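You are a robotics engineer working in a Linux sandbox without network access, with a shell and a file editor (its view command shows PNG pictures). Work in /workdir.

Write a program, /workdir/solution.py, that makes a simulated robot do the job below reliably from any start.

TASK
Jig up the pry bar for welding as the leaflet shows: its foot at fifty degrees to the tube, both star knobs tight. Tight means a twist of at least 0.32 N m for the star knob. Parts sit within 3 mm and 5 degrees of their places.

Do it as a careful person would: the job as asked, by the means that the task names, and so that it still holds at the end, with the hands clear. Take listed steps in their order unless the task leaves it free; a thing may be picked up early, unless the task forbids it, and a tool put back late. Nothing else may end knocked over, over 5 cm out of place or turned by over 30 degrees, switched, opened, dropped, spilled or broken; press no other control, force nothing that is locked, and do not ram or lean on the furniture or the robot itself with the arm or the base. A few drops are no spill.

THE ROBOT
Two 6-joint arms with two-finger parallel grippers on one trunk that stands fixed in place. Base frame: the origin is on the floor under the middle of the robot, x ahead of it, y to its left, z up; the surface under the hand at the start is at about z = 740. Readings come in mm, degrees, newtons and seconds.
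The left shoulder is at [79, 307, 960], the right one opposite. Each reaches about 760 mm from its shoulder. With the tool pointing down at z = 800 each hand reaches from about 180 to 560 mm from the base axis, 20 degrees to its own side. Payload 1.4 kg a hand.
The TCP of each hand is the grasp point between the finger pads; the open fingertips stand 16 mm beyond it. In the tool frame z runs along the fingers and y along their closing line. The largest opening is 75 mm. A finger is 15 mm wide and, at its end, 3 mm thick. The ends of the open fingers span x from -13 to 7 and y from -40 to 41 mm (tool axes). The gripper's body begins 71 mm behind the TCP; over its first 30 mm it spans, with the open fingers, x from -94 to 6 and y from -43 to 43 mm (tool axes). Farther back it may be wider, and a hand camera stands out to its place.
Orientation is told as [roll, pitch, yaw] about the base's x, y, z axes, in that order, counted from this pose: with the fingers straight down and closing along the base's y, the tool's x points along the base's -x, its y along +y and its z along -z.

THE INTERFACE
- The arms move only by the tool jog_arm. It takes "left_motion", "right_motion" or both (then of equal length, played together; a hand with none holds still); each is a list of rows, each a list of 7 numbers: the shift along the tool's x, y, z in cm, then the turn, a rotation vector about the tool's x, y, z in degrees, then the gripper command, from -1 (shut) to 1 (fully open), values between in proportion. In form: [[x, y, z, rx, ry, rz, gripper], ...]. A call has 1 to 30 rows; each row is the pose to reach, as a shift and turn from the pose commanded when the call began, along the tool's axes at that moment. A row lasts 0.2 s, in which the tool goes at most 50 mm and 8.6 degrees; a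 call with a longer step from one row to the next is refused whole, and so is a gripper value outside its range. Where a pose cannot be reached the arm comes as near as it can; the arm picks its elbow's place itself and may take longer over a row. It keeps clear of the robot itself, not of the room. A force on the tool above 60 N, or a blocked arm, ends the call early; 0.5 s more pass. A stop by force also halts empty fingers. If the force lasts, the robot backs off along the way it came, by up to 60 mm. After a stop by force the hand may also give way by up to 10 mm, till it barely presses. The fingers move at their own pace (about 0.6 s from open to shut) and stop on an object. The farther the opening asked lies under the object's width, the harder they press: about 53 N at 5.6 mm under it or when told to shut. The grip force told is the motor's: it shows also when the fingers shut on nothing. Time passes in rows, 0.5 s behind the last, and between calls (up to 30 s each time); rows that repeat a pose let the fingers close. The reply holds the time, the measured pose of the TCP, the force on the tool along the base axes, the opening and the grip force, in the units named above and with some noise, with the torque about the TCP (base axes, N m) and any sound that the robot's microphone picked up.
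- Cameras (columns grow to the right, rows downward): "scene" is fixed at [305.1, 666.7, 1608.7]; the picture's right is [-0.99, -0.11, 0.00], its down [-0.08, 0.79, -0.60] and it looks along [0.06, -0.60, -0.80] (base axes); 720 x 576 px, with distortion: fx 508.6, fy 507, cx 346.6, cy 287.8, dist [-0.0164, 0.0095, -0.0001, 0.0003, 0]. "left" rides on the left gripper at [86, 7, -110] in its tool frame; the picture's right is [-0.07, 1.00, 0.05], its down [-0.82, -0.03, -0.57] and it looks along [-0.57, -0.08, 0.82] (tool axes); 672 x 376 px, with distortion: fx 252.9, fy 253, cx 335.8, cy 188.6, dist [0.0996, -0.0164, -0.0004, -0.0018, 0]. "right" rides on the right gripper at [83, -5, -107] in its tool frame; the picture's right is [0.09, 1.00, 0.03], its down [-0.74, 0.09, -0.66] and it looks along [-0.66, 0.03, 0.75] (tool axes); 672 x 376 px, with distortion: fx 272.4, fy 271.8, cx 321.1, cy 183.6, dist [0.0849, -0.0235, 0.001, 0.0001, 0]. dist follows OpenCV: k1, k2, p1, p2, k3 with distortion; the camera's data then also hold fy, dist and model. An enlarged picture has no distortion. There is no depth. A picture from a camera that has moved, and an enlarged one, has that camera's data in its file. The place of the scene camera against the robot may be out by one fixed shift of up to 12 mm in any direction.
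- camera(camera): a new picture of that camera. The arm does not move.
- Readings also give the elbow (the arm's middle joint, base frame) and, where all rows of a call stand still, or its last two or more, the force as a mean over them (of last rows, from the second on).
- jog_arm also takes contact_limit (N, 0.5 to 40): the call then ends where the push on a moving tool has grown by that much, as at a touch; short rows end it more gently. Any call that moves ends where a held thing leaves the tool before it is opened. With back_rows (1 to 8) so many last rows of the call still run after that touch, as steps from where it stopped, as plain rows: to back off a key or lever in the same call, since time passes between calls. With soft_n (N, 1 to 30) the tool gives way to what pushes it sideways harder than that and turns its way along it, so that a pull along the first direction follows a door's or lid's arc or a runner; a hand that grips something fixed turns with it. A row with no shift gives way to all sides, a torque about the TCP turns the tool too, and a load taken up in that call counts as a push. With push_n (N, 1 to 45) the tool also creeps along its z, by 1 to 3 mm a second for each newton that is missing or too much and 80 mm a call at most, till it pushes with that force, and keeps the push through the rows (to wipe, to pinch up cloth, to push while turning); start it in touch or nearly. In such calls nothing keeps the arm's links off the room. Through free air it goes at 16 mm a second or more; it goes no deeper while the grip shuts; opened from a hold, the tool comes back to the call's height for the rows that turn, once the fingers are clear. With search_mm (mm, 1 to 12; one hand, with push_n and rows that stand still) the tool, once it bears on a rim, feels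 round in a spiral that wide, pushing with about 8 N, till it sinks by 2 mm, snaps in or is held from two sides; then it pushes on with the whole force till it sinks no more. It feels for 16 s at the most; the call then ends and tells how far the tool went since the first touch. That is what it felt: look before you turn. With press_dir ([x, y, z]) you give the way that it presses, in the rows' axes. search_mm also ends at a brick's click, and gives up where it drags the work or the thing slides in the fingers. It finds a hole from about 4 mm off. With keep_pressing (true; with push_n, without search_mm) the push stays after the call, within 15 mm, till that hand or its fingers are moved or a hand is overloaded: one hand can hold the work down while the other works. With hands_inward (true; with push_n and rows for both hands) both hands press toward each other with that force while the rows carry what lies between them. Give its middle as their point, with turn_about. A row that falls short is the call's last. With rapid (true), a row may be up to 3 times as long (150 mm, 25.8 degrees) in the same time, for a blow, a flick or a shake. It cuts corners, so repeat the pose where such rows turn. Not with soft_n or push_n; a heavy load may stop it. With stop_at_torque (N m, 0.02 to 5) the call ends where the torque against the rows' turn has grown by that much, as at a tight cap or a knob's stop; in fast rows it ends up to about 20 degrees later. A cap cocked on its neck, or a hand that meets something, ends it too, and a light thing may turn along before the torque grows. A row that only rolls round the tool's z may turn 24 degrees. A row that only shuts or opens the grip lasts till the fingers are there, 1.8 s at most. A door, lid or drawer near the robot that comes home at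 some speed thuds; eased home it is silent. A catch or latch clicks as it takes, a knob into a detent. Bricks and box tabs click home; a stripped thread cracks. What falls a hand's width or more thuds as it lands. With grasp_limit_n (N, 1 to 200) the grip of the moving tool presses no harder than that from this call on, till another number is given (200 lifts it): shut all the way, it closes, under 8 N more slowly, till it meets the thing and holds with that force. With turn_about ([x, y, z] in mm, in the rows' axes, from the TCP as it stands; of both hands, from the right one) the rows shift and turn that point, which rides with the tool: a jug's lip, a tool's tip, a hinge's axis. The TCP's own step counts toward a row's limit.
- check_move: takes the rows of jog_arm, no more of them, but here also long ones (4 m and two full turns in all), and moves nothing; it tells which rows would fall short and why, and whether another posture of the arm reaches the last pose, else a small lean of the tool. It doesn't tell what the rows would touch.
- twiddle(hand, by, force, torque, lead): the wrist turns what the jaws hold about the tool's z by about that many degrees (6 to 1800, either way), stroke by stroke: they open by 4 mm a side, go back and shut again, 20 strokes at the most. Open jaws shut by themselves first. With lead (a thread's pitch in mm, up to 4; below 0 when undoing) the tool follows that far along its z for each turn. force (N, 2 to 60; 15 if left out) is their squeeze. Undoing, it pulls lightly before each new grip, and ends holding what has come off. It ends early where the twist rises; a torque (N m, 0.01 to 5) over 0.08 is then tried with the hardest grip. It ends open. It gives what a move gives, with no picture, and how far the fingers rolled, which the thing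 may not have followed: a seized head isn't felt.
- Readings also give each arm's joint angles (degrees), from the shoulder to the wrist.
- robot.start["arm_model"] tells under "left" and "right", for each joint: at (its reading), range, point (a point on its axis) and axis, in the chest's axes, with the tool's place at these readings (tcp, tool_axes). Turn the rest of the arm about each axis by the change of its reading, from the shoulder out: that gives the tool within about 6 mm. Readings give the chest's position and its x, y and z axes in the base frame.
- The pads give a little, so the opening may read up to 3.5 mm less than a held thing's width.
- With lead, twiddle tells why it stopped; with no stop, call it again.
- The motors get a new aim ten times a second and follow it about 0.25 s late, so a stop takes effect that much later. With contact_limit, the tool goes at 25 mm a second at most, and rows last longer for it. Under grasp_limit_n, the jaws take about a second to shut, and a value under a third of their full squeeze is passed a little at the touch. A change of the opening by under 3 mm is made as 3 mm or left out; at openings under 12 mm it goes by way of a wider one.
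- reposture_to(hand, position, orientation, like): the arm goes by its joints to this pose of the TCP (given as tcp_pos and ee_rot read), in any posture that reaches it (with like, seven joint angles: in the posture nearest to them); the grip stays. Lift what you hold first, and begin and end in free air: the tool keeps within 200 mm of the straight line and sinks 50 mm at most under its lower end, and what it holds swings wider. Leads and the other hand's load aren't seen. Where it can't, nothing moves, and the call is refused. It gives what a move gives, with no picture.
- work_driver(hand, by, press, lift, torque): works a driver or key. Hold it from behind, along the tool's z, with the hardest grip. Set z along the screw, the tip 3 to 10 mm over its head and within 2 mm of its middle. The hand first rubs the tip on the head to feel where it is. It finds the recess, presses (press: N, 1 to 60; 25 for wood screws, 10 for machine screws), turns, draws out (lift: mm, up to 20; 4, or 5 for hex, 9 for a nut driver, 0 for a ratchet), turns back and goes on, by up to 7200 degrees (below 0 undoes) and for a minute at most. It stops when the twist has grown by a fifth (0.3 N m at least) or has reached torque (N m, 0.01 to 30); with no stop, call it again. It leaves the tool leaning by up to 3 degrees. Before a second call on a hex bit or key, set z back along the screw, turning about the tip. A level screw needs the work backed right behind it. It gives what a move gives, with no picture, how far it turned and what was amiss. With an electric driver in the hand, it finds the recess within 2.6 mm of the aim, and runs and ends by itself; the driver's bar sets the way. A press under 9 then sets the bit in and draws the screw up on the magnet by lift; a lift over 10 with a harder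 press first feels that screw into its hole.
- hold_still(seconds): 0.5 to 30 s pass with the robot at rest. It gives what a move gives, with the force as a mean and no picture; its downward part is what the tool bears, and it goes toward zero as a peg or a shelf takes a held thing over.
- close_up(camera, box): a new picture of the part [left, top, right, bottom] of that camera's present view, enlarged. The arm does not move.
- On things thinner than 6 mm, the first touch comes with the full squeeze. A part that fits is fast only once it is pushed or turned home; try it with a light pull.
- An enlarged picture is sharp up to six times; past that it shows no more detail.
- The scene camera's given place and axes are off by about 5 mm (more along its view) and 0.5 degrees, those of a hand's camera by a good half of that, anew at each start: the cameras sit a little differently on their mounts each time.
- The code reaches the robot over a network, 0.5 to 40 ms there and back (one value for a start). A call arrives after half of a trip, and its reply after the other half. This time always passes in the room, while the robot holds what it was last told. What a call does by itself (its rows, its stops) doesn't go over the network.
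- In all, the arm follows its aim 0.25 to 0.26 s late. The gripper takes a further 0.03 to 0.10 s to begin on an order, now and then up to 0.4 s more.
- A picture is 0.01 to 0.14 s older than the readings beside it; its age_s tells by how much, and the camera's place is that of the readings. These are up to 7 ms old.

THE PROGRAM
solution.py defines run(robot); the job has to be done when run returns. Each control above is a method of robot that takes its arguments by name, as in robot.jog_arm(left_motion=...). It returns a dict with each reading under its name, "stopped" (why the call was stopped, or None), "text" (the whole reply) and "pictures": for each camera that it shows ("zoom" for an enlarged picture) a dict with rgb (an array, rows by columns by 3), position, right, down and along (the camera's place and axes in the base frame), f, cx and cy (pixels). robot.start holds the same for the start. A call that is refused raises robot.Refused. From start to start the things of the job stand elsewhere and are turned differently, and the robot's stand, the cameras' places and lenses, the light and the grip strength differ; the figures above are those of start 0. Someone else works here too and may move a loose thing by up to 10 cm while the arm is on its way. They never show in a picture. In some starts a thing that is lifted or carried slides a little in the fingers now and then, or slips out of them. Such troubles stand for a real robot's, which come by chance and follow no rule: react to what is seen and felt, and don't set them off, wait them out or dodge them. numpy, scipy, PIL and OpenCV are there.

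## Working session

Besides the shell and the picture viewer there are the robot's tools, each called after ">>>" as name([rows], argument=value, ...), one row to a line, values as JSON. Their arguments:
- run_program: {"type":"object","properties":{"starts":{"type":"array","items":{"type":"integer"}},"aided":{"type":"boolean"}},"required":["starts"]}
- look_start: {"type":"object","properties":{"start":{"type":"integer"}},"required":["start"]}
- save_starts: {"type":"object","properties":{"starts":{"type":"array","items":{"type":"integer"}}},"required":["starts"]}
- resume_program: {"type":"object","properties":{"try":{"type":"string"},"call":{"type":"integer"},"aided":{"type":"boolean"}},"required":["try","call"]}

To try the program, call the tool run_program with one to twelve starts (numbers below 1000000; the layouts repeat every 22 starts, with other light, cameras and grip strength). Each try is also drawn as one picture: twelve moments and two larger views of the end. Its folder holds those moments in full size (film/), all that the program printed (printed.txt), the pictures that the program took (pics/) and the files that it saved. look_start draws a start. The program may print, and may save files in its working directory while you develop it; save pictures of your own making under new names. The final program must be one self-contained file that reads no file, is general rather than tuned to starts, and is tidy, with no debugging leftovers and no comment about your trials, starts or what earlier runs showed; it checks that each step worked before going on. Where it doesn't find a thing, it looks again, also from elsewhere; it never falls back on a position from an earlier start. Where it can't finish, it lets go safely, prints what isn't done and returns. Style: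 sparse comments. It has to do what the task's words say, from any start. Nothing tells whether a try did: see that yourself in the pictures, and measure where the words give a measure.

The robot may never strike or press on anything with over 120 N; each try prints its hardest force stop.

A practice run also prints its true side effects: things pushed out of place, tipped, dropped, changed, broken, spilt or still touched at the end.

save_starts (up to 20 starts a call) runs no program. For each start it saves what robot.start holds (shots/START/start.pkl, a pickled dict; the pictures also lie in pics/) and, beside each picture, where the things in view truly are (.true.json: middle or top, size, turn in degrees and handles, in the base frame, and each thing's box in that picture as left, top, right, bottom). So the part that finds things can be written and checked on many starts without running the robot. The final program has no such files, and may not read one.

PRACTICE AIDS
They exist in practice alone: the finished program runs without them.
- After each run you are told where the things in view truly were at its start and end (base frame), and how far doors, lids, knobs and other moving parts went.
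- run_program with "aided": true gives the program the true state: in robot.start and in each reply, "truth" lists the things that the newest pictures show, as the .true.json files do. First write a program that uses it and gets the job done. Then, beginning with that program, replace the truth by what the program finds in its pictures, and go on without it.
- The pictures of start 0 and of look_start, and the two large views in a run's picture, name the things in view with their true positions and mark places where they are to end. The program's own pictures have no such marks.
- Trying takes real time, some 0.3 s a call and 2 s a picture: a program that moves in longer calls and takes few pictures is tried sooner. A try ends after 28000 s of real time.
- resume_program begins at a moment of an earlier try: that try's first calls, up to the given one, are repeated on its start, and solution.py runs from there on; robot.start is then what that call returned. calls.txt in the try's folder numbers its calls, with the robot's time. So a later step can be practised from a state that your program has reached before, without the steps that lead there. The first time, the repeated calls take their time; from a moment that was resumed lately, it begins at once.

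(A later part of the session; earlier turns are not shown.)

```bash
cd /workdir && cat src/a_geom.py src/b_shapes.py
```

```text
import collections
import contextlib
import functools
import itertools
import operator

import cv2
import numpy as np
from scipy import ndimage
from scipy.linalg import block_diag
from scipy.spatial import ConvexHull, cKDTree
from scipy.spatial.transform import Rotation

X, Y, Z = np.eye(3)


# ---------------------------------------------------------------- geometry

def unit(v):
    v = np.asarray(v, float)
    return v / np.maximum(np.linalg.norm(v, axis=-1, keepdims=True), 1e-12)


def norm(v):
    return np.linalg.norm(v, axis=-1)


def rot(vector_deg):
    vectors = np.array(vector_deg, float)
    return Rotation.from_rotvec(vectors.reshape(-1, 3), degrees=True).as_matrix().reshape(vectors.shape + (3,))


def rotvec(matrix):
    matrices = matrix[..., :3, :3]
    return Rotation.from_matrix(matrices.reshape(-1, 3, 3)).as_rotvec(degrees=True).reshape(matrices.shape[:-1])


def pose(p=(0, 0, 0), R=np.eye(3)):
    p, R = np.asarray(p, float), np.asarray(R, float)
    T = np.zeros(np.broadcast_shapes(p.shape[:-1], R.shape[:-2]) + (4, 4))
    T[..., :3, :3], T[..., :3, 3], T[..., 3, 3] = R, p, 1
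    return T


def inv(T):
    Rt = np.swapaxes(T[..., :3, :3], -1, -2)
    return pose(-(Rt @ T[..., :3, 3:])[..., 0], Rt)


def apply(T, points):
    points = np.asarray(points, float)
    if T.ndim == 2:
        return points @ T[:3, :3].T + T[:3, 3]
    return points @ np.swapaxes(T[..., :3, :3], -1, -2) + T[..., None, :3, 3]


def shifted(T, shift):
    return pose(T[..., :3, 3] + shift, T[..., :3, :3])


def turned(T, vector_deg, about):
    return pose(about) @ pose(R=rot(vector_deg)) @ pose(-np.asarray(about, float)) @ T


def spin(angle):
    return pose(R=rot(np.multiply.outer(angle, Z)))


def blend(A, B, t):
    t = np.asarray(t, float)[..., None]
    return pose(A[:3, 3] + t * (B[:3, 3] - A[:3, 3]), A[:3, :3] @ rot(t * rotvec(inv(A) @ B)))


def gap(A, B):
    """Distance and angle between two poses."""
    return norm(A[..., :3, 3] - B[..., :3, 3]), norm(rotvec(inv(A) @ B))


def angle_between(a, b):
    return np.degrees(np.arccos(np.clip((unit(a) * unit(b)).sum(-1), -1, 1)))


def align(a, b):
    """Shortest turn, as a rotation vector, that takes direction a to b."""
    axis = np.cross(a, b)
    if norm(axis) < 1e-9:
        axis = np.cross(a, X if abs(unit(a)[0]) < 0.9 else Y)
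    return unit(axis) * angle_between(a, b)


def heading(v):
    return np.degrees(np.arctan2(v[..., 1], v[..., 0]))


def wrap(angle, period=360.0):
    return (angle + period / 2) % period - period / 2


def circle(radius, count=24, centre=(0, 0)):
    a = np.arange(count) * 2 * np.pi / count
    return np.c_[np.cos(a), np.sin(a)] * np.reshape(radius, (-1, 1)) + centre


def at_height(xy, z=0.0):
    xy = np.asarray(xy, float)
    return np.concatenate([xy, np.full(xy.shape[:-1] + (1,), float(z))], -1)


# -------------------------------------------------------------- kinematics

SHOULDER, UPPER_ARM, FOREARM, FOREARM_BEND, WRIST = 20.0, 264.0, 252.24, 13.76, 74.0
TOOL = np.array([44.0, 0.0, 166.3])
LOW = np.array([-148.0, -88, 2, -88, -88, -118])
HIGH = np.array([148.0, 118, 175, 88, 88, 118])


def link_frames(base, q):
    """Frames of the six joints and the tool for joint angles in this file's convention."""
    q = np.asarray(q, float)
    bend = np.radians(FOREARM_BEND)
    chain = [(base, Z), (SHOULDER * X, Y), (UPPER_ARM * Z, Y),
             (FOREARM * np.array([-np.sin(bend), 0, np.cos(bend)]), Y), (WRIST * Z, X), (0 * Z, Z)]
    T, frames = np.eye(4), []
    for i, (offset, axis) in enumerate(chain):
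        T = T @ pose(offset, rot(q[..., i, None] * axis))
        frames.append(T)
    return frames + [T @ pose(TOOL)]


def forward(base, q):
    return link_frames(base, q)[-1]


def nudge(q, shift):
    """The small change of the joints that shifts the tool without turning it."""
    *joints, tool = link_frames(0 * X, q)
    axes = [frame[..., :3, :3] @ axis for frame, axis in zip(joints, (Z, Y, Y, Y, X, Z))]
    moves = np.stack([np.cross(axis, (tool - frame)[..., :3, 3]) for frame, axis in zip(joints, axes)], -2)
    J = np.concatenate([moves, 1000 * np.stack(axes, -2)], -1)
    return np.degrees(np.linalg.solve(J @ np.swapaxes(J, -1, -2) + 100 * np.eye(6), (moves @ shift)[..., None])[..., 0])


def inverse(base, T):
    """Joint angles for tool poses, and their least distance from a joint's end in degrees."""
    R = T[..., :3, :3]
    w = T[..., :3, 3] - R @ TOOL - base
    pan = np.arctan2(w[..., 1], w[..., 0])
    out = np.stack([np.cos(pan), np.sin(pan), 0 * pan], -1)
    side = np.cross(Z, out)
    pitch = np.arctan2((R[..., 2] * out).sum(-1), R[..., 2, 2]) % (2 * np.pi)
    swing = -np.arcsin(np.clip((R[..., 2] * side).sum(-1), -1, 1))
    roll = np.arctan2((R[..., 0] * side).sum(-1), (R[..., 1] * side).sum(-1))
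    r = norm(w[..., :2]) - SHOULDER - WRIST * np.sin(pitch)
    h = w[..., 2] - WRIST * np.cos(pitch)
    cosine = (r * r + h * h - UPPER_ARM ** 2 - FOREARM ** 2) / (2 * UPPER_ARM * FOREARM)
    fold = np.arccos(np.clip(cosine, -1, 1))
    lift = np.arctan2(r, h) - np.arctan2(FOREARM * np.sin(fold), UPPER_ARM + FOREARM * np.cos(fold))
    elbow = fold + np.radians(FOREARM_BEND)
    q = np.degrees(np.stack([pan, lift, elbow, pitch - lift - elbow, swing, roll], -1))
    spare = UPPER_ARM + FOREARM - np.hypot(r, h)
    return q, np.minimum(np.minimum(q - LOW, HIGH - q).min(-1), spare / 2)


# ------------------------------------------------------------------ shapes

class Body:
    """A union of convex solids, each given as its corners and its face planes."""

    def __init__(self, solids=()):
        self.solids = list(solids)
        self.low = np.array([c.min(0) for c, _ in self.solids]).reshape(-1, 3)
        self.high = np.array([c.max(0) for c, _ in self.solids]).reshape(-1, 3)

    @staticmethod
    def of(*clouds):
        hulls = [ConvexHull(cloud) for cloud in clouds]
        return Body((h.points[h.vertices], np.unique(h.equations.round(6), axis=0)) for h in hulls)

    def __add__(self, other):
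        return Body(self.solids + other.solids)

    def moved(self, T):
        back = inv(T)
        return Body((apply(T, corners), planes @ back) for corners, planes in self.solids)

    def skin(self, step):
        """Points spread over the surface, the corners first."""
        clouds = [corners for corners, _ in self.solids]
        for corners, _ in self.solids:
            for triangle in corners[ConvexHull(corners).simplices]:
                count = int(2 * norm(triangle - np.roll(triangle, 1, 0)).max() / step) + 1
                i, j = np.triu_indices(count + 1)
                clouds.append(np.c_[i, j - i, count - j] / count @ triangle)
        points = np.vstack(clouds)
        points = points[self.distance(points, 1) > -0.3]
        tree, free = cKDTree(points), np.ones(len(points), bool)
        for i, point in enumerate(points):
            if free[i]:
                free[tree.query_ball_point(point, 0.8 * step)] = False
                free[i] = True
        return points[free]

    def between(self, a, b, radius):
        """The solids that come near the line from a to b."""
        line = a + np.linspace(0, 1, 60)[:, None, None] ** 2 * (b - a)
        near = norm(line - np.clip(line, self.low, self.high)).min(0) < radius
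        return Body(s for s, keep in zip(self.solids, near) if keep)

    def distance(self, points, limit=40.0):
        """Distance of each point from the body, below zero inside it, told up to the limit."""
        flat = np.reshape(points, (-1, 3))
        result = np.full(len(flat), float(limit))
        if self.solids:
            close = np.flatnonzero(flat[:, 2] < self.high[:, 2].max() + limit)
            x, y, z = np.ascontiguousarray(flat[close].T)
            for (_, planes), low, high in zip(self.solids, self.low - limit, self.high + limit):
                i = np.flatnonzero((y > low[1]) & (y < high[1]))
                i = close[i[(x[i] > low[0]) & (x[i] < high[0]) & (z[i] > low[2]) & (z[i] < high[2])]]
                if len(i):
                    result[i] = np.minimum(result[i], (planes[:, :3] @ flat[i].T + planes[:, 3:]).max(0))
        return result.reshape(np.shape(points)[:-1])

    def span(self, points, way):
        """Where lines through the points first enter the body and last leave it."""
        first, last = np.full(points.shape[:-1], 999.0), np.full(points.shape[:-1], -999.0)
        for _, planes in self.solids:
            rate = planes[:, :3] @ way + 1e-7
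            t = -(points @ planes[:, :3].T + planes[:, 3]) / rate
            enter, leave = t[..., rate < 0].max(-1), t[..., rate > 0].min(-1)
            met = enter < leave
            first[met], last[met] = np.minimum(first, enter)[met], np.maximum(last, leave)[met]
        return first, last

    def hides(self, points, eye, shrink=0.15):
        if not self.solids or not len(points):
            return np.zeros(len(points), bool)
        planes = np.concatenate([p for _, p in self.solids])
        first = np.cumsum([0] + [len(p) for _, p in self.solids[:-1]])
        a = planes[:, :3] @ points.T + planes[:, 3:] + shrink
        rate = a - (planes[:, :3] @ eye + planes[:, 3] + shrink)[:, None]
        t = a / np.where(np.abs(rate) < 1e-9, -1e-9, rate)
        enter = np.maximum.reduceat(np.where(rate > 1e-9, t, 0), first)
        leave = np.minimum.reduceat(np.where(rate > 1e-9, 1, t), first)
        return (np.maximum(enter, 0) < np.minimum(leave, 1)).any(0)


def prism(outline, z0, z1):
    return np.vstack([at_height(outline, z0), at_height(outline, z1)])


def box(xs, ys, zs):
    return np.array(list(itertools.product(xs, ys, zs)), float)


def lathe(profile, centre=(0, 0), count=28):
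    return np.vstack([at_height(circle(r, count, centre), z) for r, z in profile])


def rod(a, b, radius):
    a, b = np.asarray(a, float), np.asarray(b, float)
    return apply(pose(a, rot(align(Z, b - a))), prism(circle(radius * 1.08, 8), 0, norm(b - a)))


def bore(radius, z0, z1, centre=(0, 0)):
    return [(at_height(circle(radius, 20, centre), z), facing) for z, facing in ((z0, -Z), (z1, Z))]


def rounded_box(xs, ys, radius):
    """The outline of a rectangle with round corners."""
    arcs = loop(circle(radius, 16))[4 * np.arange(4)[:, None] + np.arange(5)]
    inner = np.array([xs, ys], float) + (radius, -radius)
    return (arcs + np.c_[inner[0, [1, 0, 0, 1]], inner[1, [1, 1, 0, 0]]][:, None]).reshape(-1, 2)


def along(path, step):
    """Points along a polyline, with the line's direction and the length that each stands for."""
    path, rows = np.asarray(path, float), []
    for a, b in zip(path, path[1:]):
        count = max(1, round(norm(b - a) / step))
        rows += [(a + (i + 0.5) / count * (b - a), unit(b - a), norm(b - a) / count) for i in range(count)]
    return [np.array(column) for column in zip(*rows)]


def loop(outline):
    return np.vstack([outline, outline[:1]])


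def spread_on_sphere(count):
    z, a = np.linspace(-1, 1, 2 * count + 1)[1::2], np.arange(count) * np.pi * (3 - 5 ** 0.5)
    return np.c_[np.sqrt(1 - z * z) * np.cos(a), np.sqrt(1 - z * z) * np.sin(a), z]


LOOKS = spread_on_sphere(200)


class Shape:
    """A thing's solids, and the edges by which a camera knows it."""

    def __init__(self, painted, plain=(), holes=(), scale=1.0, step=2.5, smooth=0.9):
        painted, plain = [c * scale for c in painted], [c * scale for c in plain]
        self.paint = Body.of(*painted)
        self.body = self.paint + Body.of(*plain)
        self.corners = np.vstack([c for c, _ in self.body.solids])
        self.centre = (self.paint.low.min(0) + self.paint.high.max(0)) / 2
        self.radius = norm(self.corners - self.centre).max()
        self.mouths = [rim.mean(0) * scale for rim, _ in holes]
        edges = []
        for k, cloud in enumerate(painted + plain):
            hull = ConvexHull(cloud)
            normals = hull.equations[:, :3]
            for (i, corner), j in np.ndenumerate(hull.neighbors):
                if i < j and normals[i] @ normals[j] < 0.9999:
                    ends = cloud[np.delete(hull.simplices[i], corner)]
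                    edges += [(*row, normals[i], normals[j], k < len(painted)) for row in zip(*along(ends, step))]
        P, D, _, N, _, _ = (np.array(column) for column in zip(*edges))
        probes = circle(0.2, 144)[1::2] @ np.stack([N, np.cross(D, N)], 1) + P[:, None]
        buried = (self.body.distance(probes, 1) < 0).sum(1)
        edges = [e for e, count in zip(edges, buried) if count not in (36, 72)]
        for rim, facing in holes:
            edges += [(*row, facing, facing, True) for row in zip(*along(loop(rim * scale), step))]
        self.points, self.tangents, self.lengths, self.left, self.right, self.tinted = (
            np.array(column) for column in zip(*edges))
        fold = (self.left * self.right).sum(1)
        self.rounded = (fold > smooth) & (fold < 0.9999)

    def skin(self):
        return self.body.skin(max(4.0, self.radius / 18))

    def filling(self):
        """Points inside the painted solids, and points just outside them."""
        cloud = np.random.default_rng(0).uniform(self.corners.min(0) - 8, self.corners.max(0) + 8, (20000, 3))
        depth = self.paint.distance(cloud, 10)
        return cloud[depth < -1], cloud[(depth > 3) & (depth < 7)]

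    def aspects(self):
        """For each way of looking: some edge points, their directions, the outward ways, and the edges' length."""
        table = []
        for way in LOOKS:
            i, outward = self.visible(self.centre + (300 + 2 * self.radius) * way)
            lengths = np.cumsum(self.lengths[i] * norm(np.cross(self.tangents[i], way)))
            k = np.searchsorted(lengths, (np.arange(48) + 0.5) / 48 * lengths[-1])
            table.append((self.points[i[k]], self.tangents[i[k]], outward[k] * self.tinted[i[k], None], lengths[-1]))
        return [np.float32(column) for column in zip(*table)]

    def signature(self, poses):
        """Numbers, in mm, that are alike for poses in which the thing looks alike."""
        mean = np.average(self.points, 0, self.lengths)
        spread = np.cov(self.points.T, aweights=self.lengths)
        skew = ((self.points - mean) * (norm(self.points - mean) ** 2 * self.lengths)[:, None]).sum(0)
        skew *= 10 / max(norm(skew), 50 * self.lengths.sum())
        R = poses[:, :3, :3]
        axes = (R @ spread @ np.swapaxes(R, 1, 2)).reshape(-1, 9) / np.sqrt(spread.trace())
        return np.c_[apply(poses, [self.centre])[:, 0], R @ skew, 1.5 * axes]

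    def rests(self):
        """The poses in which the thing can lie on a level top at the origin, and the tilt that each survives."""
        weight = self.filling[0].mean(0)
        planes = np.unique(ConvexHull(self.corners).equations.round(5), axis=0)
        heights = -(planes[:, :3] @ weight + planes[:, 3])
        cosines = planes[:, :3] @ planes[:, :3].T
        room = (heights - heights[:, None] * cosines) / np.sqrt(np.maximum(1 - cosines ** 2, 1e-9))
        tilts = np.degrees(np.arctan2(np.where(cosines > 0.9999, 99, room).min(1), heights))
        return [(pose(Z * height, rot(align(plane[:3], -Z))) @ pose(-weight), tilt)
                for plane, height, tilt in zip(planes, heights, tilts) if tilt > 0]

    def visible(self, eye):
        """The edge points seen from the eye, and for those on the outline the outward direction."""
        ray = eye - self.points
        left, right = (self.left * ray).sum(1) > 0, (self.right * ray).sum(1) > 0
        i = np.flatnonzero((left != right) | (left & ~self.rounded))
        i = i[~self.body.hides(self.points[i], eye)]
        outward = unit(np.cross(self.tangents[i], ray[i]))
        outward *= np.sign((outward * (self.left[i] + self.right[i])).sum(1, keepdims=True))
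        outline = left[i] != right[i]
        beyond = self.points[i] + outward - unit(ray[i]) * 2 * self.radius
        outline[outline] = ~self.paint.hides(beyond[outline], eye)
        return i, outward * outline[:, None]


# The jig at its drawn size, in mm. The origin is the middle of the plate's top, the lettering at +y.
PLATE_TOP, STUD_TOP = 26.5, 58.0
PIN_HOLES = [(-182.8, -48), (87.7, -89.2), (154.45, -33.9)]
SADDLE_HOLES = [(-125, -48), (-35, -48)]
CHILL_HOLE = (30, -48)
BLOCK_HOLES = [(86, 4), (120, 16)]
SPARE_HOLES = [(-175, 60), (30, 60), (170, -75)]
HEEL_HOLES = [(-125, 30), (-35, 30)]
STUDS = [(-125, -6), (-35, -6)]
HOLES = at_height(PIN_HOLES + SADDLE_HOLES + [CHILL_HOLE] + BLOCK_HOLES + SPARE_HOLES + HEEL_HOLES)

SQUARE = np.array([(-1.0, -1), (1, -1), (1, 1), (-1, 1)])
BLOCK_OUTLINE = np.array([(-12.0, -16), (51.8, -16), (78.2, 15.4), (-12, 25)])
FOOT_OUTLINE = np.array([(4.0, 0), (0, -4), (0, -16), (8, -24), (38, -24), (125.8, -2.9), (125.8, 0)])


def plate_marks():
    """Points, directions and widths of the lines painted on the plate."""
    rings = [(c, 12.2) for c in PIN_HOLES] + [(CHILL_HOLE, 11.7)] + [(c, 10.7) for c in BLOCK_HOLES]
    lines = [(loop(circle(r / np.cos(np.pi / 20), 20, c)), 2.0) for c, r in rings]
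    lines += [([(121, -28), (-172, -28), (-172, -68), (88, -68)], 1.2), ([(87.7, -73), (166.7, 21.2)], 1.2),
              ([(168, 17.6), (129.6, -59.7), (109.8, -83.6), (100, -84.3)], 1.2)]
    lines += [([(x, 76.5), (x, 88)], 2.3) for x in (-138.4, -127.4, -101.7, -78.7, -53.6, -1.1, 10.5, 47, 84.3)]
    lines += [([(x, y), (x + 6, y)], 1.9) for x in (12.3, 48.8) for y in (77.6, 82.4, 86.9)]
    sampled = [along(at_height(path), 3.5) for path, _ in lines]
    P, D = np.vstack([s[0] for s in sampled]), np.vstack([s[1] for s in sampled])
    widths = np.concatenate([np.full(len(s[0]), width) for s, (_, width) in zip(sampled, lines)])
    on_plate = P[:, 1] > -98
    return P[on_plate], D[on_plate], widths[on_plate]


MARK_POINTS, MARK_TANGENTS, MARK_WIDTHS = plate_marks()


def plate_shape(scale):
    studs = [prism(circle(4, 16, c), 0, STUD_TOP) for c in STUDS]
    return Shape([box((-200, 200), (-100, 100), (-PLATE_TOP, 0))], studs, scale=scale, step=8)


def part_shapes(scale):
    def peg(radius, length, centre=(0, 0)):
        return lathe([(radius, 0), (radius, 1.2 - length), (radius - 1.2, -length)], centre, 20)

    def tube_ends(section):
        return np.c_[np.full(len(section), -202), section], np.c_[77.7 + 0.839 * section[:, 0], section]

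    wall = np.array([(x, y, z) for x in (-14, 14) for y, z in ((20.5, 0), (28, 0), (28, 27.9), (23, 27.9), (20.5, 24.2))])
    arc = np.radians([-30, -15, -10, -5, 0, 5, 10, 15, 30])
    lobe = np.c_[np.cos(arc), np.sin(arc)] * (17.8 + 2.18 * np.cos(6 * arc))[:, None]
    star = [apply(spin(a), prism(np.vstack([lobe, -lobe]), 8, 20.75)) for a in (0, 60, 120)]
    mouths = list(zip(tube_ends(SQUARE * (18.2, 8.4) + (0, 10)), (-X, unit((1, -0.839, 0)))))
    return {
        "pin": Shape([lathe([(9.3, 0), (10, 0.7), (10, 31.2), (9.4, 31.8)])], [peg(6, 13)], scale=scale),
        "chill": Shape([prism(circle(15.9, 32), 0, 15)], [peg(6, 12)], scale=scale),
        "saddle": Shape([box((-14, 14), (-28, 28), (0, 14.7)), wall, wall * (1, -1, 1)],
                        [np.vstack([at_height(7 * SQUARE), at_height(6.5 * SQUARE, -12)])], scale=scale),
        "block": Shape([prism(BLOCK_OUTLINE, 0, 26)], [peg(6, 12), peg(6, 12, (34, 12))], scale=scale, step=3),
        "tube": Shape([np.vstack(tube_ends(SQUARE * (19.8, 9.2) + (0, 10)))], (), bore(10.5, 0.3, 19.7) + mouths,
                      scale, 4),
        "sleeve": Shape([prism(circle(10.05, 28), 0, 34)], (), bore(7.35, 0, 34), scale),
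        "foot": Shape([prism(FOOT_OUTLINE, 0, 43.8)], (), bore(7.6, 0, 43.8, (20.9, -11.9)), scale, 3),
        "strap": Shape([prism(rounded_box((-11, 11), (-54, 44), 2), 35, 44.8), box((-11, 11), (28, 44), (0, 35))],
                       [peg(4, 7, (0, 36))], bore(4.9, 35, 44.8), scale, 3),
        "knob": Shape(star, [prism(circle(9.65, 24), 0, 8)], bore(4.35, 0, 20.75), scale, smooth=0.3),
    }


def jig_board_shape(scale):
    rims = [circle(7.6, 12, c) for c in ((-125, 70), (-125, 15), (-125, -40), (-47, -18), (-35, -52))]
    rims += [8 * SQUARE + (x, 65) for x in (-45, 45)]
    return Shape([box((-160, 160), (-105, 105), (0, 18))], [box((30, 46), (-100, 20), (18, 52.5))],
                 [(at_height(rim, 18), Z) for rim in rims], scale, 6)


def bar_board_shape(stretch=1.0):
    rails = [box((x - 8, x + 8), (19, 93), (12, 24)) for x in (-108, 108)]
    return Shape([box((-160, 160), (-105, 105), (0, 12))], rails, scale=stretch, step=6)


def leaflet_shape(scale=1.0):
    face = np.array([(x, y, z) for y in (-224, 224) for x, z in ((0, 0), (151, 283), (170, 0))])
    return Shape([face], scale=scale, step=12)


# The hand in its tool frame; a finger's y counts from the face of its pad.
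TIP = 15.2
FINGER_TIP = box((-6.5, 5.9), (0, 2.9), [TIP])
FINGER_KNEE = np.array([(6, 0.3, -12), (6, 7.7, -12), (-30, 0.8, -12), (-30, 7.7, -12)])
FINGER_ROOT = np.array([(6, 3, -51), (6, 23.9, -51), (-70, 5, -51), (-70, 22, -51)])
FINGER = [np.vstack([FINGER_TIP, FINGER_KNEE]), np.vstack([FINGER_KNEE, FINGER_ROOT]),
          np.vstack([box((-94, 6), (5, 24), (-64, -51)), box([-57], (5, 19), [-39])])]
FINGERS = [Body.of(*[cloud * (1, side, 1) for cloud in FINGER]) for side in (1, -1)]
PALM = Body.of(box((-94, 6), (-43, 43), (-86, -59)))
MOTOR = Body.of(rod((-44, 0, -86), (-44, 0, -195), 30))
LINKS = [Body.of(rod((0, 0, -100), (0, 0, 35), 48)),
         Body.of(box((-35, 35), (-45, 45), (-35, 299))),
         Body.of(box((-92, -28), (-35, 35), (-20, 277)), box((-92, 35), (-45, 45), (-35, 70))),
         Body.of(box((-100, 32), (-35, 35), (20, 108)))]
TRUNK = Body.of(box((-70, 165), (-422, 422), (815, 862)), rod((0, 0, 0), (0, 0, 820), 90),
                rod((-32, 0, 860), (-32, 0, 1560), 26), box((-90, 40), (-110, 110), (1540, 1680)))


def jaws(width):
    return FINGERS[0].moved(pose(Y * width / 2)) + FINGERS[1].moved(pose(-Y * width / 2)) + PALM


def finger_shape(width):
    """The outline of both fingers as the hand's camera sees it."""
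    shape = Shape([(cloud + Y * width / 2) * (1, side, 1) for cloud in FINGER[:2] for side in (1, -1)], step=1.2)
    shape.rounded[:] = True
    shape.lengths *= np.where(shape.points[:, 2] > 15, 4, shape.points[:, 2] > -36)
    return shape
```

```bash
cd /workdir && cat src/d_arm.py src/e_room.py
```

```text
# -------------------------------------------------------------------- arms

class Trouble(Exception):
    """A step did not go as planned."""


class Lost(Trouble):
    def __init__(self, part):
        super().__init__(f"the {part.kind} is not where it was")
        self.part = part


OPEN = 75.0
# How far the joints' zeros, the arm's foot, the camera's mount, the sag, the tool and the plate's size may be off.
ERROR_SPREAD = np.r_[0.5, 0.6, 0.7, 3, 1.5, 2, 13, 13, 10, 0.35, 0.5, 0.6, 3, 3, 3, 0.3, 0.3, 0.3,
                     0.1, 0.1, 0.3, 0.2, 1, 2.3, 2.5, 1]
SAG = np.array([0.17, 0.15, 0.62, 0.48])
TRUNK_LEAN = -0.9 * Y
JOINT_PLAY = 0.09


class Arm:
    """One arm: its readings, its moves, and a model of where its hand truly is."""

    def __init__(self, robot, side):
        self.robot, self.side, self.sign = robot, side, 1 if side == "left" else -1
        self.base = np.round(robot.start["chest position"]) + (60, 300 * self.sign, 0)
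        self.read(robot.start)
        self.aim, self.opening = self.q, OPEN
        picture = robot.start["pictures"][side]
        self.given_mount = inv(forward(self.base, self.q)) @ camera_pose(picture)
        self.lens = View(picture, np.eye(4), None)
        self.error, self.fix = np.zeros(len(ERROR_SPREAD)), np.eye(4)
        self.sightings, self.mount_fit = [], None
        self.partner, self.load, self.grip = None, None, None
        self.housing = apply(self.given_mount, box((-12, 12), (-12, 12), (-26, 0)))
        self.fittings = MOTOR + Body.of(self.housing, rod((-16, 0, -121), self.housing.mean(0), 6))
        fingers, rest = Body(jaws(OPEN).solids[:-1]).skin(18), (PALM + self.fittings).skin(18)
        self.fitting_points, self.outline = self.fittings.skin(11), np.vstack([fingers, rest])
        self.jaw_travel = np.vstack([np.sign(fingers) * Y / 2, 0 * rest])
        rays = at_height(np.stack(np.meshgrid(np.linspace(-1.05, 1.05, 43), np.linspace(-0.55, 0.55, 23)), -1), 1)
        hidden = jaws(OPEN).hides(apply(self.given_mount, 300 * rays.reshape(-1, 3)), self.given_mount[:3, 3], -4)
        self.window = np.float32(~hidden).reshape(rays.shape[:2])

    def read(self, reply):
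        R = Rotation.from_euler("xyz", reply[self.side + "_ee_rot"], degrees=True).as_matrix()
        self.q = inverse(self.base, pose(reply[self.side + "_tcp_pos"], R @ np.diag([-1, 1, -1])))[0]
        self.width = reply[self.side + "_width"]
        self.reply = reply

    def read_picture(self, picture):
        """A picture tells the arm's posture afresh."""
        self.q = inverse(self.base, camera_pose(picture) @ inv(self.given_mount))[0]

    def foot(self, error):
        return self.fix @ pose(self.base + error[6:9], rot(TRUNK_LEAN + error[9:12]))

    @staticmethod
    def flex(q, error):
        """By how much the joints truly stand off their readings."""
        lift, elbow, pitch = np.moveaxis(np.radians(np.cumsum(q[..., 1:4], -1)), -1, 0)
        swing, none = np.radians(q[..., 4]), 0 * lift
        hand = np.sin(pitch) * np.cos(swing)
        fore = np.sin(elbow - np.radians(FOREARM_BEND)) + 0.3 * hand - 1
        levers = np.stack([none, 1.5 * np.sin(lift) + fore, fore, hand, np.cos(pitch) * np.sin(swing), none], -1)
        drift = nudge(q, error[22:25] + (4.19 * error[3], -0.77 * error[5], -0.77 * error[3]))
        drift /= np.maximum(np.abs(drift).max(-1, keepdims=True) / 8.6, 1)
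        return error[:6] + levers * np.r_[0, SAG + error[18:22], 0] + drift

    def frames(self, q, error=None):
        error = self.error if error is None else error
        return self.foot(error) @ np.array(link_frames(0 * X, q + self.flex(q, error)))

    def tool_at(self, q, error=None):
        return self.frames(q, error)[-1]

    @property
    def tool(self):
        return self.tool_at(self.q)

    def mount(self, error=None):
        error = self.error if error is None else error
        return shifted(turned(self.given_mount, error[15:18], self.given_mount[:3, 3]), error[12:15])

    def joints(self, T, rounds=6):
        """The joint readings that truly bring the tool to these poses, and their margin to the joints' ends."""
        true, margin = inverse(0 * X, inv(self.foot(self.error)) @ T)
        q = true
        for _ in range(rounds):
            q = true - self.flex(q, self.error)
        straight = (np.minimum(q, true)[..., 2] - FOREARM_BEND - 10) / 2
        ends = np.minimum(q - LOW, HIGH - q).min(-1)
        return q, np.min([ends - 6 * (ends < 1), straight, margin + 1], 0)

    def body(self, q=None, fittings=True):
        frames = self.frames(self.q if q is None else q)
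        hand = (jaws(self.width) + (self.fittings if fittings else Body())).moved(frames[-1])
        return sum((link.moved(frame) for link, frame in zip(LINKS, frames)), hand)

    def cargo(self):
        return self.load.shape.body.moved(self.tool @ self.grip) if self.load else Body()

    def note(self, view, fit):
        """Keeps where a picture of a known thing shows the hand's camera to have been."""
        nudged = self.tool_at(view.q + JOINT_PLAY * np.eye(6)) @ inv(self.tool_at(view.q))
        play = np.c_[apply(nudged, [fit.centre])[:, 0] - fit.centre, rotvec(nudged)]
        whiten = np.linalg.inv(np.linalg.cholesky(fit.covariance + play.T @ play))
        self.sightings.append((view.q, inv(view.T) @ fit.motion, fit.centre, whiten))

    def note_fingers(self, views):
        """Finds the camera's place on the hand from where it sees the open fingers."""
        for view in views:
            view.T, view.robot_body = self.given_mount, Body()
        fingers = Thing("finger", finger_shape(OPEN), np.eye(4))
        fit = Fit([fingers], views, spread=(6, 0.3), reaches=(9, 5, 2.5, 1))
        fit.covariance += np.diag(np.repeat((0.3, 0.3), 3) ** 2)
        self.mount_fit = fit if fit.support > 0.35 else None

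    def calibrate(self, origin, size_spread=1e-5):
        """Fits the model to all sightings; returns by what factor the plate is larger than assumed."""
        q, seen, centres, whiten = (np.array(column) for column in zip(*self.sightings))
        self.fix = np.eye(4)

        def misses(x):
            error = x * ERROR_SPREAD
            cameras = self.tool_at(q, error) @ self.mount(error)
            cameras[:, :3, 3] = origin + (cameras[:, :3, 3] - origin) / (1 + error[-1] * size_spread)
            motion = cameras @ seen
            table = (whiten @ np.c_[apply(motion, centres[:, None])[:, 0] - centres, rotvec(motion)][..., None])[..., 0]
            if self.mount_fit:
                fit = self.mount_fit
                motion = self.mount(error) @ inv(self.given_mount) @ fit.motion
                miss = np.r_[apply(motion, fit.centre) - fit.centre, rotvec(motion)]
                table = np.vstack([table, np.linalg.solve(np.linalg.cholesky(fit.covariance), miss)])
            return table

        x = np.zeros(len(ERROR_SPREAD))
        for tolerance in (1e7, 1e4, 500, 60, 25, 25):
            table = misses(x)
            weight = np.repeat(1 / (1 + (table ** 2).sum(1) / tolerance), 6)
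            J = np.stack([(misses(x + step) - table).ravel() / 1e-3 for step in 1e-3 * np.eye(len(x))], 1)
            x = x - np.linalg.solve(J.T @ (J * weight[:, None]) + np.eye(len(x)), J.T @ (weight * table.ravel()) + x)
        self.error = x * ERROR_SPREAD
        return 1 + self.error[-1] * size_spread

    def eased(self, path):
        """The waypoints, with the tool leaned as little as keeps the joints off their ends."""
        tools = self.tool_at(path)
        if self.joints(tools, 3)[1].min() > 0:
            return path
        turns = np.multiply.outer(np.outer(np.arange(0, 7, 0.5), (1, -1)).ravel(), rot(path[:, :1] * Z) @ Y)
        q, margin = self.joints(turned(tools, turns, tools[:, :3, 3]))
        best = (np.minimum(margin, -0.5) - norm(turns) / 10).argmax(0)
        return np.clip(path + q[best, np.arange(len(path))] - q[0], LOW - 1, HIGH + 1)

    def play(self, path, **options):
        steps = inv(forward(self.base, self.aim)) @ forward(self.base, path)
        motion = np.c_[steps[:, :3, 3] / 10, rotvec(steps), np.full(len(path), 2 * self.opening / OPEN - 1)]
        try:
            reply = self.robot.jog_arm(**{self.side + "_motion": motion.tolist()}, **options)
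            for arm in (self, self.partner):
                arm.read(reply)
            stopped = reply["stopped"] or "out of reach" * ("out of reach" in reply["text"])
            self.aim = self.q if stopped else path[-1]
            if stopped and not reply["stopped"]:
                position, orientation, like = (reply[self.side + key] for key in ("_tcp_pos", "_ee_rot", "_joint angles"))
                self.robot.reposture_to(hand=self.side, position=position, orientation=orientation, like=like)
        except self.robot.Refused as refusal:
            raise Trouble(f"a move of the {self.side} arm was refused: {refusal}") from None
        return stopped

    def send(self, path, **options):
        """Plays joint waypoints, one a row; returns why the arm stopped early, if it did."""
        path = self.eased(np.reshape(path, (-1, 6)))
        for rows in np.array_split(path, -(-len(path) // 30)):
            if stopped := self.play(rows, **options):
                break
        if stopped and self.load:
            self.play([self.aim] * 4)
        if self.load and self.width < 2.5:
            raise Lost(self.unload())
        return stopped

    def unload(self):
        part, self.load = self.load, None
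        part.T = self.tool @ self.grip
        return part

    def rows(self, corners, step=45.0, turn=8.0):
        """Waypoints through the corners of a joint path that start and end gently."""
        fine = np.concatenate([np.linspace(a, b, 30) for a, b in zip([self.aim] + list(corners), corners)])
        tools = forward(self.base, fine)
        distance, angle = gap(tools[:-1], tools[1:])
        clock = np.r_[0, np.cumsum(np.maximum(distance / step, angle / turn) + 1e-9)]
        count = int(np.ceil(clock[-1] + 0.99))
        pace = np.r_[0.5, np.ones(count - 2), 0.5] if count > 1 else np.ones(1)
        times = np.cumsum(pace) / pace.sum() * clock[-1]
        return np.stack([np.interp(times, clock, column) for column in fine.T], 1)

    def move(self, corners, **options):
        stopped = self.send(self.rows(corners, *((30, 6) if self.load else ())), **options)
        if stopped:
            raise Trouble(f"the {self.side} arm was stopped: {stopped}")

    def line(self, T, step=12.0, **options):
        """Moves the tool straight to a pose, as far as the arm reaches; returns why it stopped early, if it did."""
        distance, angle = gap(self.tool, T)
        q, margin = self.joints(blend(self.tool, T, np.linspace(0, 1, int(max(distance / step, angle / 5)) + 2)))
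        return self.send(q[1:max(np.cumprod(margin > min(margin[0] - 1, -2)).sum(), 2)], **options)

    def reach(self, T, tolerance=3.0):
        """Moves the tool straight to a pose and makes up for the joints' lag, but does not push on if held up."""
        stopped, last_miss = self.line(T), np.inf
        for _ in range(4):
            miss = (T - self.tool)[:3, 3]
            if stopped or norm(miss) < tolerance or norm(miss) > max(4, 0.8 * last_miss):
                break
            last_miss, turn = norm(miss), rotvec(T @ inv(self.tool))
            stopped = self.shift(unit(miss) * min(norm(miss), 8), unit(turn) * np.clip(norm(turn) - 0.7, 0, 2), T[:3, 3])
        if stopped:
            raise Trouble(f"the {self.side} arm was stopped: {stopped}")

    def displaced(self, shift, turn, about):
        """The arm's aim changed by small steps, wherever the tool has got to."""
        aim = self.tool_at(self.aim)
        return self.aim + self.joints(shifted(turned(aim, turn, about), shift))[0] - self.joints(aim)[0]

    def shift(self, shift, turn=0 * X, about=0 * X):
        return self.send(self.rows([self.displaced(shift, turn, about)], 8))

    def open(self, opening):
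        self.opening = min(opening, OPEN)
        self.send(self.aim)


# -------------------------------------------------------------------- room

BENCH_GUESS = 740.0
AREA = np.array([(130.0, -580), (880, 800)])
WORK_RADIUS = 655.0
JOINT_REACH = np.array([6, 6, 5, 3, 3, 2])
FINGER_SKIN = np.vstack([Body.of(FINGER[0]).skin(3.5), Body.of(*FINGER[1:]).skin(7)])
PALM_SKIN = PALM.skin(11)
LINK_SKINS = [link.skin(28) for link in LINKS]


def finger_points(width):
    finger = FINGER_SKIN + Y * width / 2
    return np.vstack([finger, finger * (1, -1, 1)])


class Room:
    """The two arms, the cameras, and all that is known to stand on the bench."""

    def __init__(self, robot):
        self.robot, self.rng = robot, np.random.default_rng(0)
        self.arms = [Arm(robot, "left"), Arm(robot, "right")]
        self.arms[0].partner, self.arms[1].partner = self.arms[::-1]
        picture = robot.start["pictures"]["scene"]
        self.scene = View(picture, camera_pose(picture), None)
        self.bench = BENCH_GUESS
        self.plate, self.leaflet, self.fixtures, self.parts, self.seated = None, None, [], [], []
        self.berths, self.shapes = {}, {}

    def things(self, *left_out):
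        """Everything that is known to stand on the bench."""
        left_out += tuple(arm.load for arm in self.arms)
        return [thing for thing in self.fixtures + self.parts if thing not in left_out]

    def standing(self, *left_out):
        return Body(solid for thing in self.things(*left_out) for solid in thing.body.solids)

    def top_at(self, spot):
        """The height of the bench, board or plate under a spot."""
        heights = self.bench + np.arange(0.5, 32)
        solid = sum((thing.body for thing in self.fixtures), Body()).distance(at_height(spot[:2]) + heights[:, None] * Z) < 0
        return self.bench + solid.sum()

    def in_the_way_of(self, arm):
        return self.standing() + arm.partner.body() + arm.partner.cargo() + TRUNK

    def elbow_room(self, points):
        """How far points lie inside the space that is free of walls: round the robot, and round the jig."""
        xy, side = points[..., :2], self.scene.eye[1]
        own = np.min([xy[..., 1] - min(-440, side), max(440, side) - xy[..., 1], 480 - xy[..., 0]], 0)
        return np.maximum(own, WORK_RADIUS - norm(xy - self.plate.T[:2, 3])) if self.plate else own

    def clearance(self, arm, q, obstacles, floor=None, hand=True):
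        """How far the arm and its load stay from everything, itself included, in each of these postures."""
        frames = arm.frames(np.reshape(q, (-1, 6)))
        outline = arm.outline - arm.jaw_travel * (OPEN - (arm.width if hand else 40))
        outline = np.vstack([outline, apply(arm.grip, arm.load.shape.skin)]) if arm.load and hand else outline
        outer = apply(frames[-1], outline)
        points = np.concatenate([outer] * hand + [apply(frames[i], LINK_SKINS[i]) for i in (2, 3)], 1)
        gaps = [obstacles.distance(points).min(1), self.elbow_room(points).min(1) + 25,
                points[..., 2].min(1) - (self.bench if floor is None else floor)]
        gaps += [2 * TRUNK.distance(apply(forward(arm.base, np.reshape(q, (-1, 6))), outline)).min(1) - 8]
        far_out = outer[:, norm(outline + TOOL) > 80]
        gaps += [LINKS[i].distance(apply(inv(frames[i]), far_out)).min(1) + 15 for i in range(3)]
        wrist_reach = (inv(frames[0]) @ frames[4])[:, 0, 3]
        return np.min(gaps + [wrist_reach - 50], 0)

    def path(self, arm, goal, margin):
        """Corners of a joint path to a posture that keeps the margin, or as much of it as its ends allow."""
        obstacles, start = self.in_the_way_of(arm), arm.q
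        ends = arm.tool_at(np.array([start, goal]))
        snug = np.minimum(self.clearance(arm, [start, goal], obstacles), margin)

        def free(a, b):
            q = np.linspace(a, b, 4 + int(np.abs(b - a) @ JOINT_REACH / 20))
            for some in (q[::-6], q):
                distance, angle = gap(ends[:, None], arm.tool_at(some)[None])
                need = np.minimum(snug[:, None] - 3 + (distance + angle) * margin / 250, margin).min(0)
                if (self.clearance(arm, some, obstacles) < need).any():
                    return False
            return True

        def exits(length):
            for branches, T in zip(trees, ends):
                for way in (Z, -T[:3, 2]):
                    q, spare = arm.joints(shifted(T, length * way))
                    q = q if spare > 0 else np.clip(branches[0][0] - (0, length / 7, 0, 0, 0, 0), LOW, HIGH)
                    yield q

        def detours():
            for length in (40, 90, 160):
                yield from exits(length)
            for attempt in range(120):
                via = start + self.rng.uniform(0, 1, 6) * (goal - start) + self.rng.normal(0, 8 + attempt / 4, 6)
                yield np.clip(via + (0, -20, 5, 0, 0, 0), LOW + (4, 4, 27, 4, 4, 4), HIGH - 4)

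        trees = [[[start]], [[goal]]]
        if free(start, goal):
            return [goal]
        for via in detours():
            links = [next((branch + [via] for branch in branches[:7] + branches[7:][-3:] if free(branch[-1], via)), None)
                     for branches in trees]
            if all(links):
                return links[0][1:] + links[1][-2::-1]
            for branches, link in zip(trees, links):
                branches += [link] * bool(link)
        return None

    def travel(self, arm, goal):
        """Takes the arm to a posture along a path that touches nothing."""
        goal = np.clip(goal, LOW + 1, HIGH - 1)
        corners = self.path(arm, goal, 25) or self.path(arm, goal, 12)
        if not corners:
            raise Trouble(f"the {arm.side} arm finds no free path")
        arm.fix = np.eye(4)
        arm.move(corners)

    def choose_berth(self, arm, spots):
        """A posture clear of the work that hides few of these spots from the scene camera."""
        q = self.rng.uniform((0, -70, 70, 0, 0, -60), (135, 45, 160, 82, 0, 60), (500, 6)) * (arm.sign, 1, 1, 1, 1, 1)
        q = np.vstack([self.berths.get(arm, q[0]), q])
        hand = apply(arm.tool_at(q), arm.outline)
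        compact = (norm((hand - arm.base)[..., :2]).max(1) < 400) & (hand[..., 0].max(1) < 330)
        aside = ((hand[..., 1] * arm.sign).min(1) > 400) & bool(self.plate)
        q = q[compact | aside]
        q = q[self.clearance(arm, q, self.standing() + TRUNK, self.bench + 130) > 35][:70]
        hidden = [arm.body(posture).hides(spots, self.scene.eye, -15).mean() for posture in q]
        return q[np.argmin(hidden + np.minimum(norm(q - arm.q), 50) / 2000 + np.abs(q[:, 0] - 60 * arm.sign) / 3000)]

    def clear_view(self, spots):
        for arm in self.arms:
            self.berths[arm] = self.choose_berth(arm, spots)
            self.park(arm)

    def parked(self, arm):
        return arm.body(self.berths[arm])

    def park(self, arm):
        if np.abs(arm.q - self.berths[arm]).max() > 3:
            self.travel(arm, self.berths[arm])

    def picture(self, arm, frame):
        """A close-up by an arm's camera, or by the scene camera if no arm is given."""
        reply = self.robot.close_up(camera=arm.side if arm else "scene", box=[float(v) for v in np.ravel(frame)])
        if arm:
            arm.read_picture(reply["pictures"]["zoom"])
        robot_body = sum((a.body(fittings=a is not arm) for a in self.arms), TRUNK)
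        return View(reply["pictures"]["zoom"], self.camera(arm).T, robot_body, arm)

    def camera(self, arm):
        if arm is None:
            return self.scene
        arm.lens.T = arm.tool @ arm.mount()
        return arm.lens

    def picture_of(self, arm, points, border=8.0):
        """A close-up of these points with a border in mm, or None if the camera does not face them."""
        lens = self.camera(arm)
        pixels = lens.project(points)
        border = border * lens.f / norm(points - lens.eye).min() + 3
        low, high = np.clip([pixels.min(0) - border, pixels.max(0) + border], 0, lens.size)
        if (high - low).min() < border:
            return None
        half = lens.size / 2 * max(((high - low) / lens.size).max(), 1 / 7)
        middle = np.clip((low + high) / 2, half, lens.size - half)
        return self.picture(arm, [middle - half, middle + half])

    def viewpoints(self, arm, target, distance, slant, count=1500, above=17.0):
        """Postures in which the hand's camera sees the target over its fingers."""
        angles = self.rng.uniform((-180, 180 - slant[1], -180), (180, 180 - slant[0], 180), (count, 3))
        R = Rotation.from_euler("ZYZ", angles, degrees=True).as_matrix()
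        cameras = pose(target - R[..., 2] * self.rng.uniform(*distance, (count, 1)), R @ rot(-above * X))
        q, margin = arm.joints(cameras @ inv(arm.mount()))
        return q[margin > 5]

    def go_to_first(self, arm, postures, floor):
        """Goes to the first of these postures that is free and can be reached."""
        obstacles = self.in_the_way_of(arm)
        free = (q for q in postures[:150] if self.clearance(arm, q, obstacles, floor)[0] > 30)
        for q in itertools.islice(free, 3):
            try:
                self.travel(arm, q)
                return True
            except Trouble:
                continue
        return False

    def outlook(self, arm, cameras, spots):
        """What the hand's camera, from each of these poses, would tell about each spot, as a 3 x 3 matrix."""
        local, rays = apply(inv(cameras), spots), spots - cameras[:, None, :3, 3]
        free = lookup(arm.window, (local[..., :2] / np.maximum(local[..., 2:], 1) + (1.05, 0.55)) * 20)
        way = unit(rays)
        weight = free * np.minimum(250 / norm(rays), 1.2) ** 2 * np.interp(-way[..., 2], (0.5, 0.75, 0.97, 1), (0, 1, 1, 0.5))
        return weight[..., None, None] * (np.eye(3) - way[..., None] * way[..., None, :])

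    def tour(self, arm, spots, count, distance, floor, knowledge):
        """Takes the hand's camera to places that show the spots from many sides, and halts at each."""
        aims = spots[self.rng.integers(len(spots), size=8000)]
        q = self.viewpoints(arm, aims, distance, (5, 50), len(aims))
        q = q[np.abs(q[:, 4]) < 50][:400]
        q = q[self.clearance(arm, q, self.in_the_way_of(arm), floor) > 30] if len(q) else q
        outlooks, chosen = self.outlook(arm, arm.tool_at(q) @ arm.mount(), spots) if len(q) else [], []
        for _ in range(min(count, len(q))):
            best = np.log(np.linalg.det(knowledge + outlooks)).sum(1).argmax()
            knowledge += outlooks[best]
            outlooks[best] = 0
            chosen.append(q[best])
        while chosen:
            chosen.sort(key=lambda posture: -norm((posture - arm.q) * (2, 1, 1, 1, 1, 1)))
            if self.go_to_first(arm, [chosen.pop()], floor):
                yield

    def likely_spots(self, count):
        side = self.rng.normal((0, 380, 0), (150, 130, 0), (count, 3)) * self.rng.choice([-1, 1], (count, 1))
        spots = at_height(self.plate.T[:2, 3], self.bench + 20) + side @ self.leaflet.T[:3, :3].T
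        return spots[((spots[:, :2] > AREA[0]) & (spots[:, :2] < AREA[1])).all(1)]

    def scene_pictures(self, area):
        xs, ys = (np.linspace(low, high, int((high - low) / 380) + 2) for low, high in area.T)
        return [self.picture_of(None, box(x, y, [self.bench + 20]), 0) for x in zip(xs, xs[1:]) for y in zip(ys, ys[1:])]

    def survey(self, area, spots, count, distance):
        """Pictures of an area of the bench by the scene camera, and of some spots in it by each hand's camera."""
        self.clear_view(spots)
        views, knowledge = self.scene_pictures(area), np.tile(0.3 * np.eye(3), (len(spots), 1, 1))
        for arm in self.arms:
            for _ in self.tour(arm, spots, count, distance, self.bench + 85, knowledge):
                views.append(self.picture_of(arm, spots, 50))
            self.park(arm)
        return [view for view in views if view]

    def survey_patch(self, centre, radius, count):
        area = centre[:2] + np.array([[-radius - 50], [radius + 50]])
        spots = at_height(circle(radius * self.rng.uniform(0.1, 1, 60), 60, centre[:2]), self.bench + 25)
        return self.survey(area, spots, count, (160 + radius / 3, 340)), area

    def spot_plate(self):
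        """A fit of the plate, at its drawn size, to the scene camera's picture."""
        height = BENCH_GUESS + PLATE_TOP
        for xs, ys in (((270, 720), (-220, 470)), ((180, 760), (-450, 200)), ((180, 760), (0, 700))) * 2:
            self.clear_view(self.rng.uniform((xs[0], ys[0], height), (xs[1], ys[1], height), (200, 3)))
            view = self.picture_of(None, box(xs, ys, [height]))
            guesses = plate_guesses(view, height) if view else []
            if len(guesses):
                fit = self.refit_plate(seek_plate(view, guesses, 1.0, self.rng))
                if fit.found[0] > 250 and fit.support > 0.5:
                    return fit
        raise Trouble("the jig plate is not to be seen")

    def refit_plate(self, rough):
        view = self.picture_of(None, apply(rough.T, MARK_POINTS))
        return Fit([Plate(rough.T, 1.0)], [view], spread=(20, 5), reaches=(6, 3, 1.5)) if view else rough

    def level_on(self, fit):
        """Levels the room's frame on the plate; its size follows from the guessed height until the arms know better."""
        eye = self.scene.eye
        scale = (eye[2] - BENCH_GUESS - PLATE_TOP) / (eye[2] - fit.T[2, 3])
        seen = pose(eye + (fit.T[:3, 3] - eye) * scale, fit.T[:3, :3])
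        level = pose(seen[:3, 3]) @ spin(heading(seen[:3, 0]))
        self.scene.T, fit.T = level @ inv(seen) @ self.scene.T, level @ inv(seen) @ fit.T
        self.plate = Plate(level, scale)
        whole = self.picture(None, [(0, 0), self.scene.size])
        self.leaflet = seek_leaflet(whole, at_height(level[:2, 3], self.bench), self.rng)
        self.fixtures = [self.plate, self.leaflet]

    def find_plate(self):
        fit = self.spot_plate()
        self.level_on(fit)
        self.clear_view(np.vstack([apply(self.plate.T, MARK_POINTS[::2]), self.likely_spots(150)]))
        self.level_on(max(fit, self.refit_plate(fit), key=lambda each: each.found[0]))

    def sight_plate(self, arm, lost=False):
        """Looks at the plate through the hand's camera and improves the arm's model by it."""
        plate = self.plate
        view = self.picture_of(arm, apply(plate.T, MARK_POINTS * plate.scale), 40 if lost else 5)
        if view is None:
            return None
        if lost:
            turns, shifts = self.rng.normal(0, 3.2, (6000, 3)), self.rng.normal(0, 8, (6000, 3))
            share = self.rng.uniform(0, 1.5, (6000, 1))
            guesses = shifted(turned(plate.T, turns * share, arm.tool[:3, 3]), shifts * share)
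            fit = seek_plate(view, guesses, plate.scale, self.rng)
            fit.motion = fit.T @ inv(plate.T)
        else:
            fit = Fit([plate], [view], self.standing(plate), (3, 1), (3, 1.5, 1))
        if fit.found[0] < (300 if lost else 80) or fit.support < 0.45:
            return None
        arm.note(view, fit)
        return fit

    def learn_arms(self):
        """Looks at the plate from several sides to learn each arm's errors and the plate's size."""
        origin, factors = self.plate.T[:3, 3], []
        for arm in self.arms:
            tried, fingers = [], []
            while len(arm.sightings) < 8 and len(tried) < 16:
                q = self.viewpoints(arm, origin, (230, 400), (5, 50), 4000, 12)
                q = q[np.abs(q[:, 4]) < 55]
                novelty = norm((q[:, None] - tried) * (2, 1, 1, 1, 1.5, 0.6)).min(1) if tried else -norm(q[:, 4:])
                order = np.argsort(-novelty)
                reached = self.go_to_first(arm, q[order], self.bench + 75)
                tried.append(arm.q if reached else q[order[0]])
                if reached and self.sight_plate(arm, lost=True):
                    if len(fingers) < 3:
                        fingers.append(self.picture_of(arm, apply(arm.tool, box((-30, 6), (-48, 48), (-12, 16))), 4))
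                        arm.note_fingers(fingers)
                    factor = arm.calibrate(origin, 0.015)
            if len(arm.sightings) < 4:
                raise Trouble(f"the {arm.side} hand's camera does not find the plate")
            factors.append(factor)
            self.park(arm)
        return factors

    def rescale(self, factor):
        origin = self.plate.T[:3, 3]

        def grown(T):
            return pose(origin + (T[:3, 3] - origin) * factor, T[:3, :3])

        self.scene.T = grown(self.scene.T)
        self.plate = self.fixtures[0] = Plate(self.plate.T, self.plate.scale * factor)
        self.bench = origin[2] - PLATE_TOP * self.plate.scale
        self.shapes = part_shapes(self.plate.scale)
        for arm in self.arms:
            arm.sightings = [(q, inv(grown(inv(seen))), *rest) for q, seen, *rest in arm.sightings]
            arm.calibrate(origin)

    def recalibrate(self, views, landmarks):
        """Improves the arms' models by what these pictures show of known things."""
        for arm in self.arms:
            own = [view for view in views if view.arm is arm]
            for view, thing in itertools.product(own, landmarks):
                fit = Fit([thing], [view], self.standing(thing), (8, 1.5), (12, 6, 3, 1.5))
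                if fit.found[0] > 400 and fit.support > 0.5:
                    arm.note(view, fit)
            arm.calibrate(self.plate.T[:3, 3])
            for view in own:
                view.T = arm.tool_at(view.q) @ arm.mount()
```

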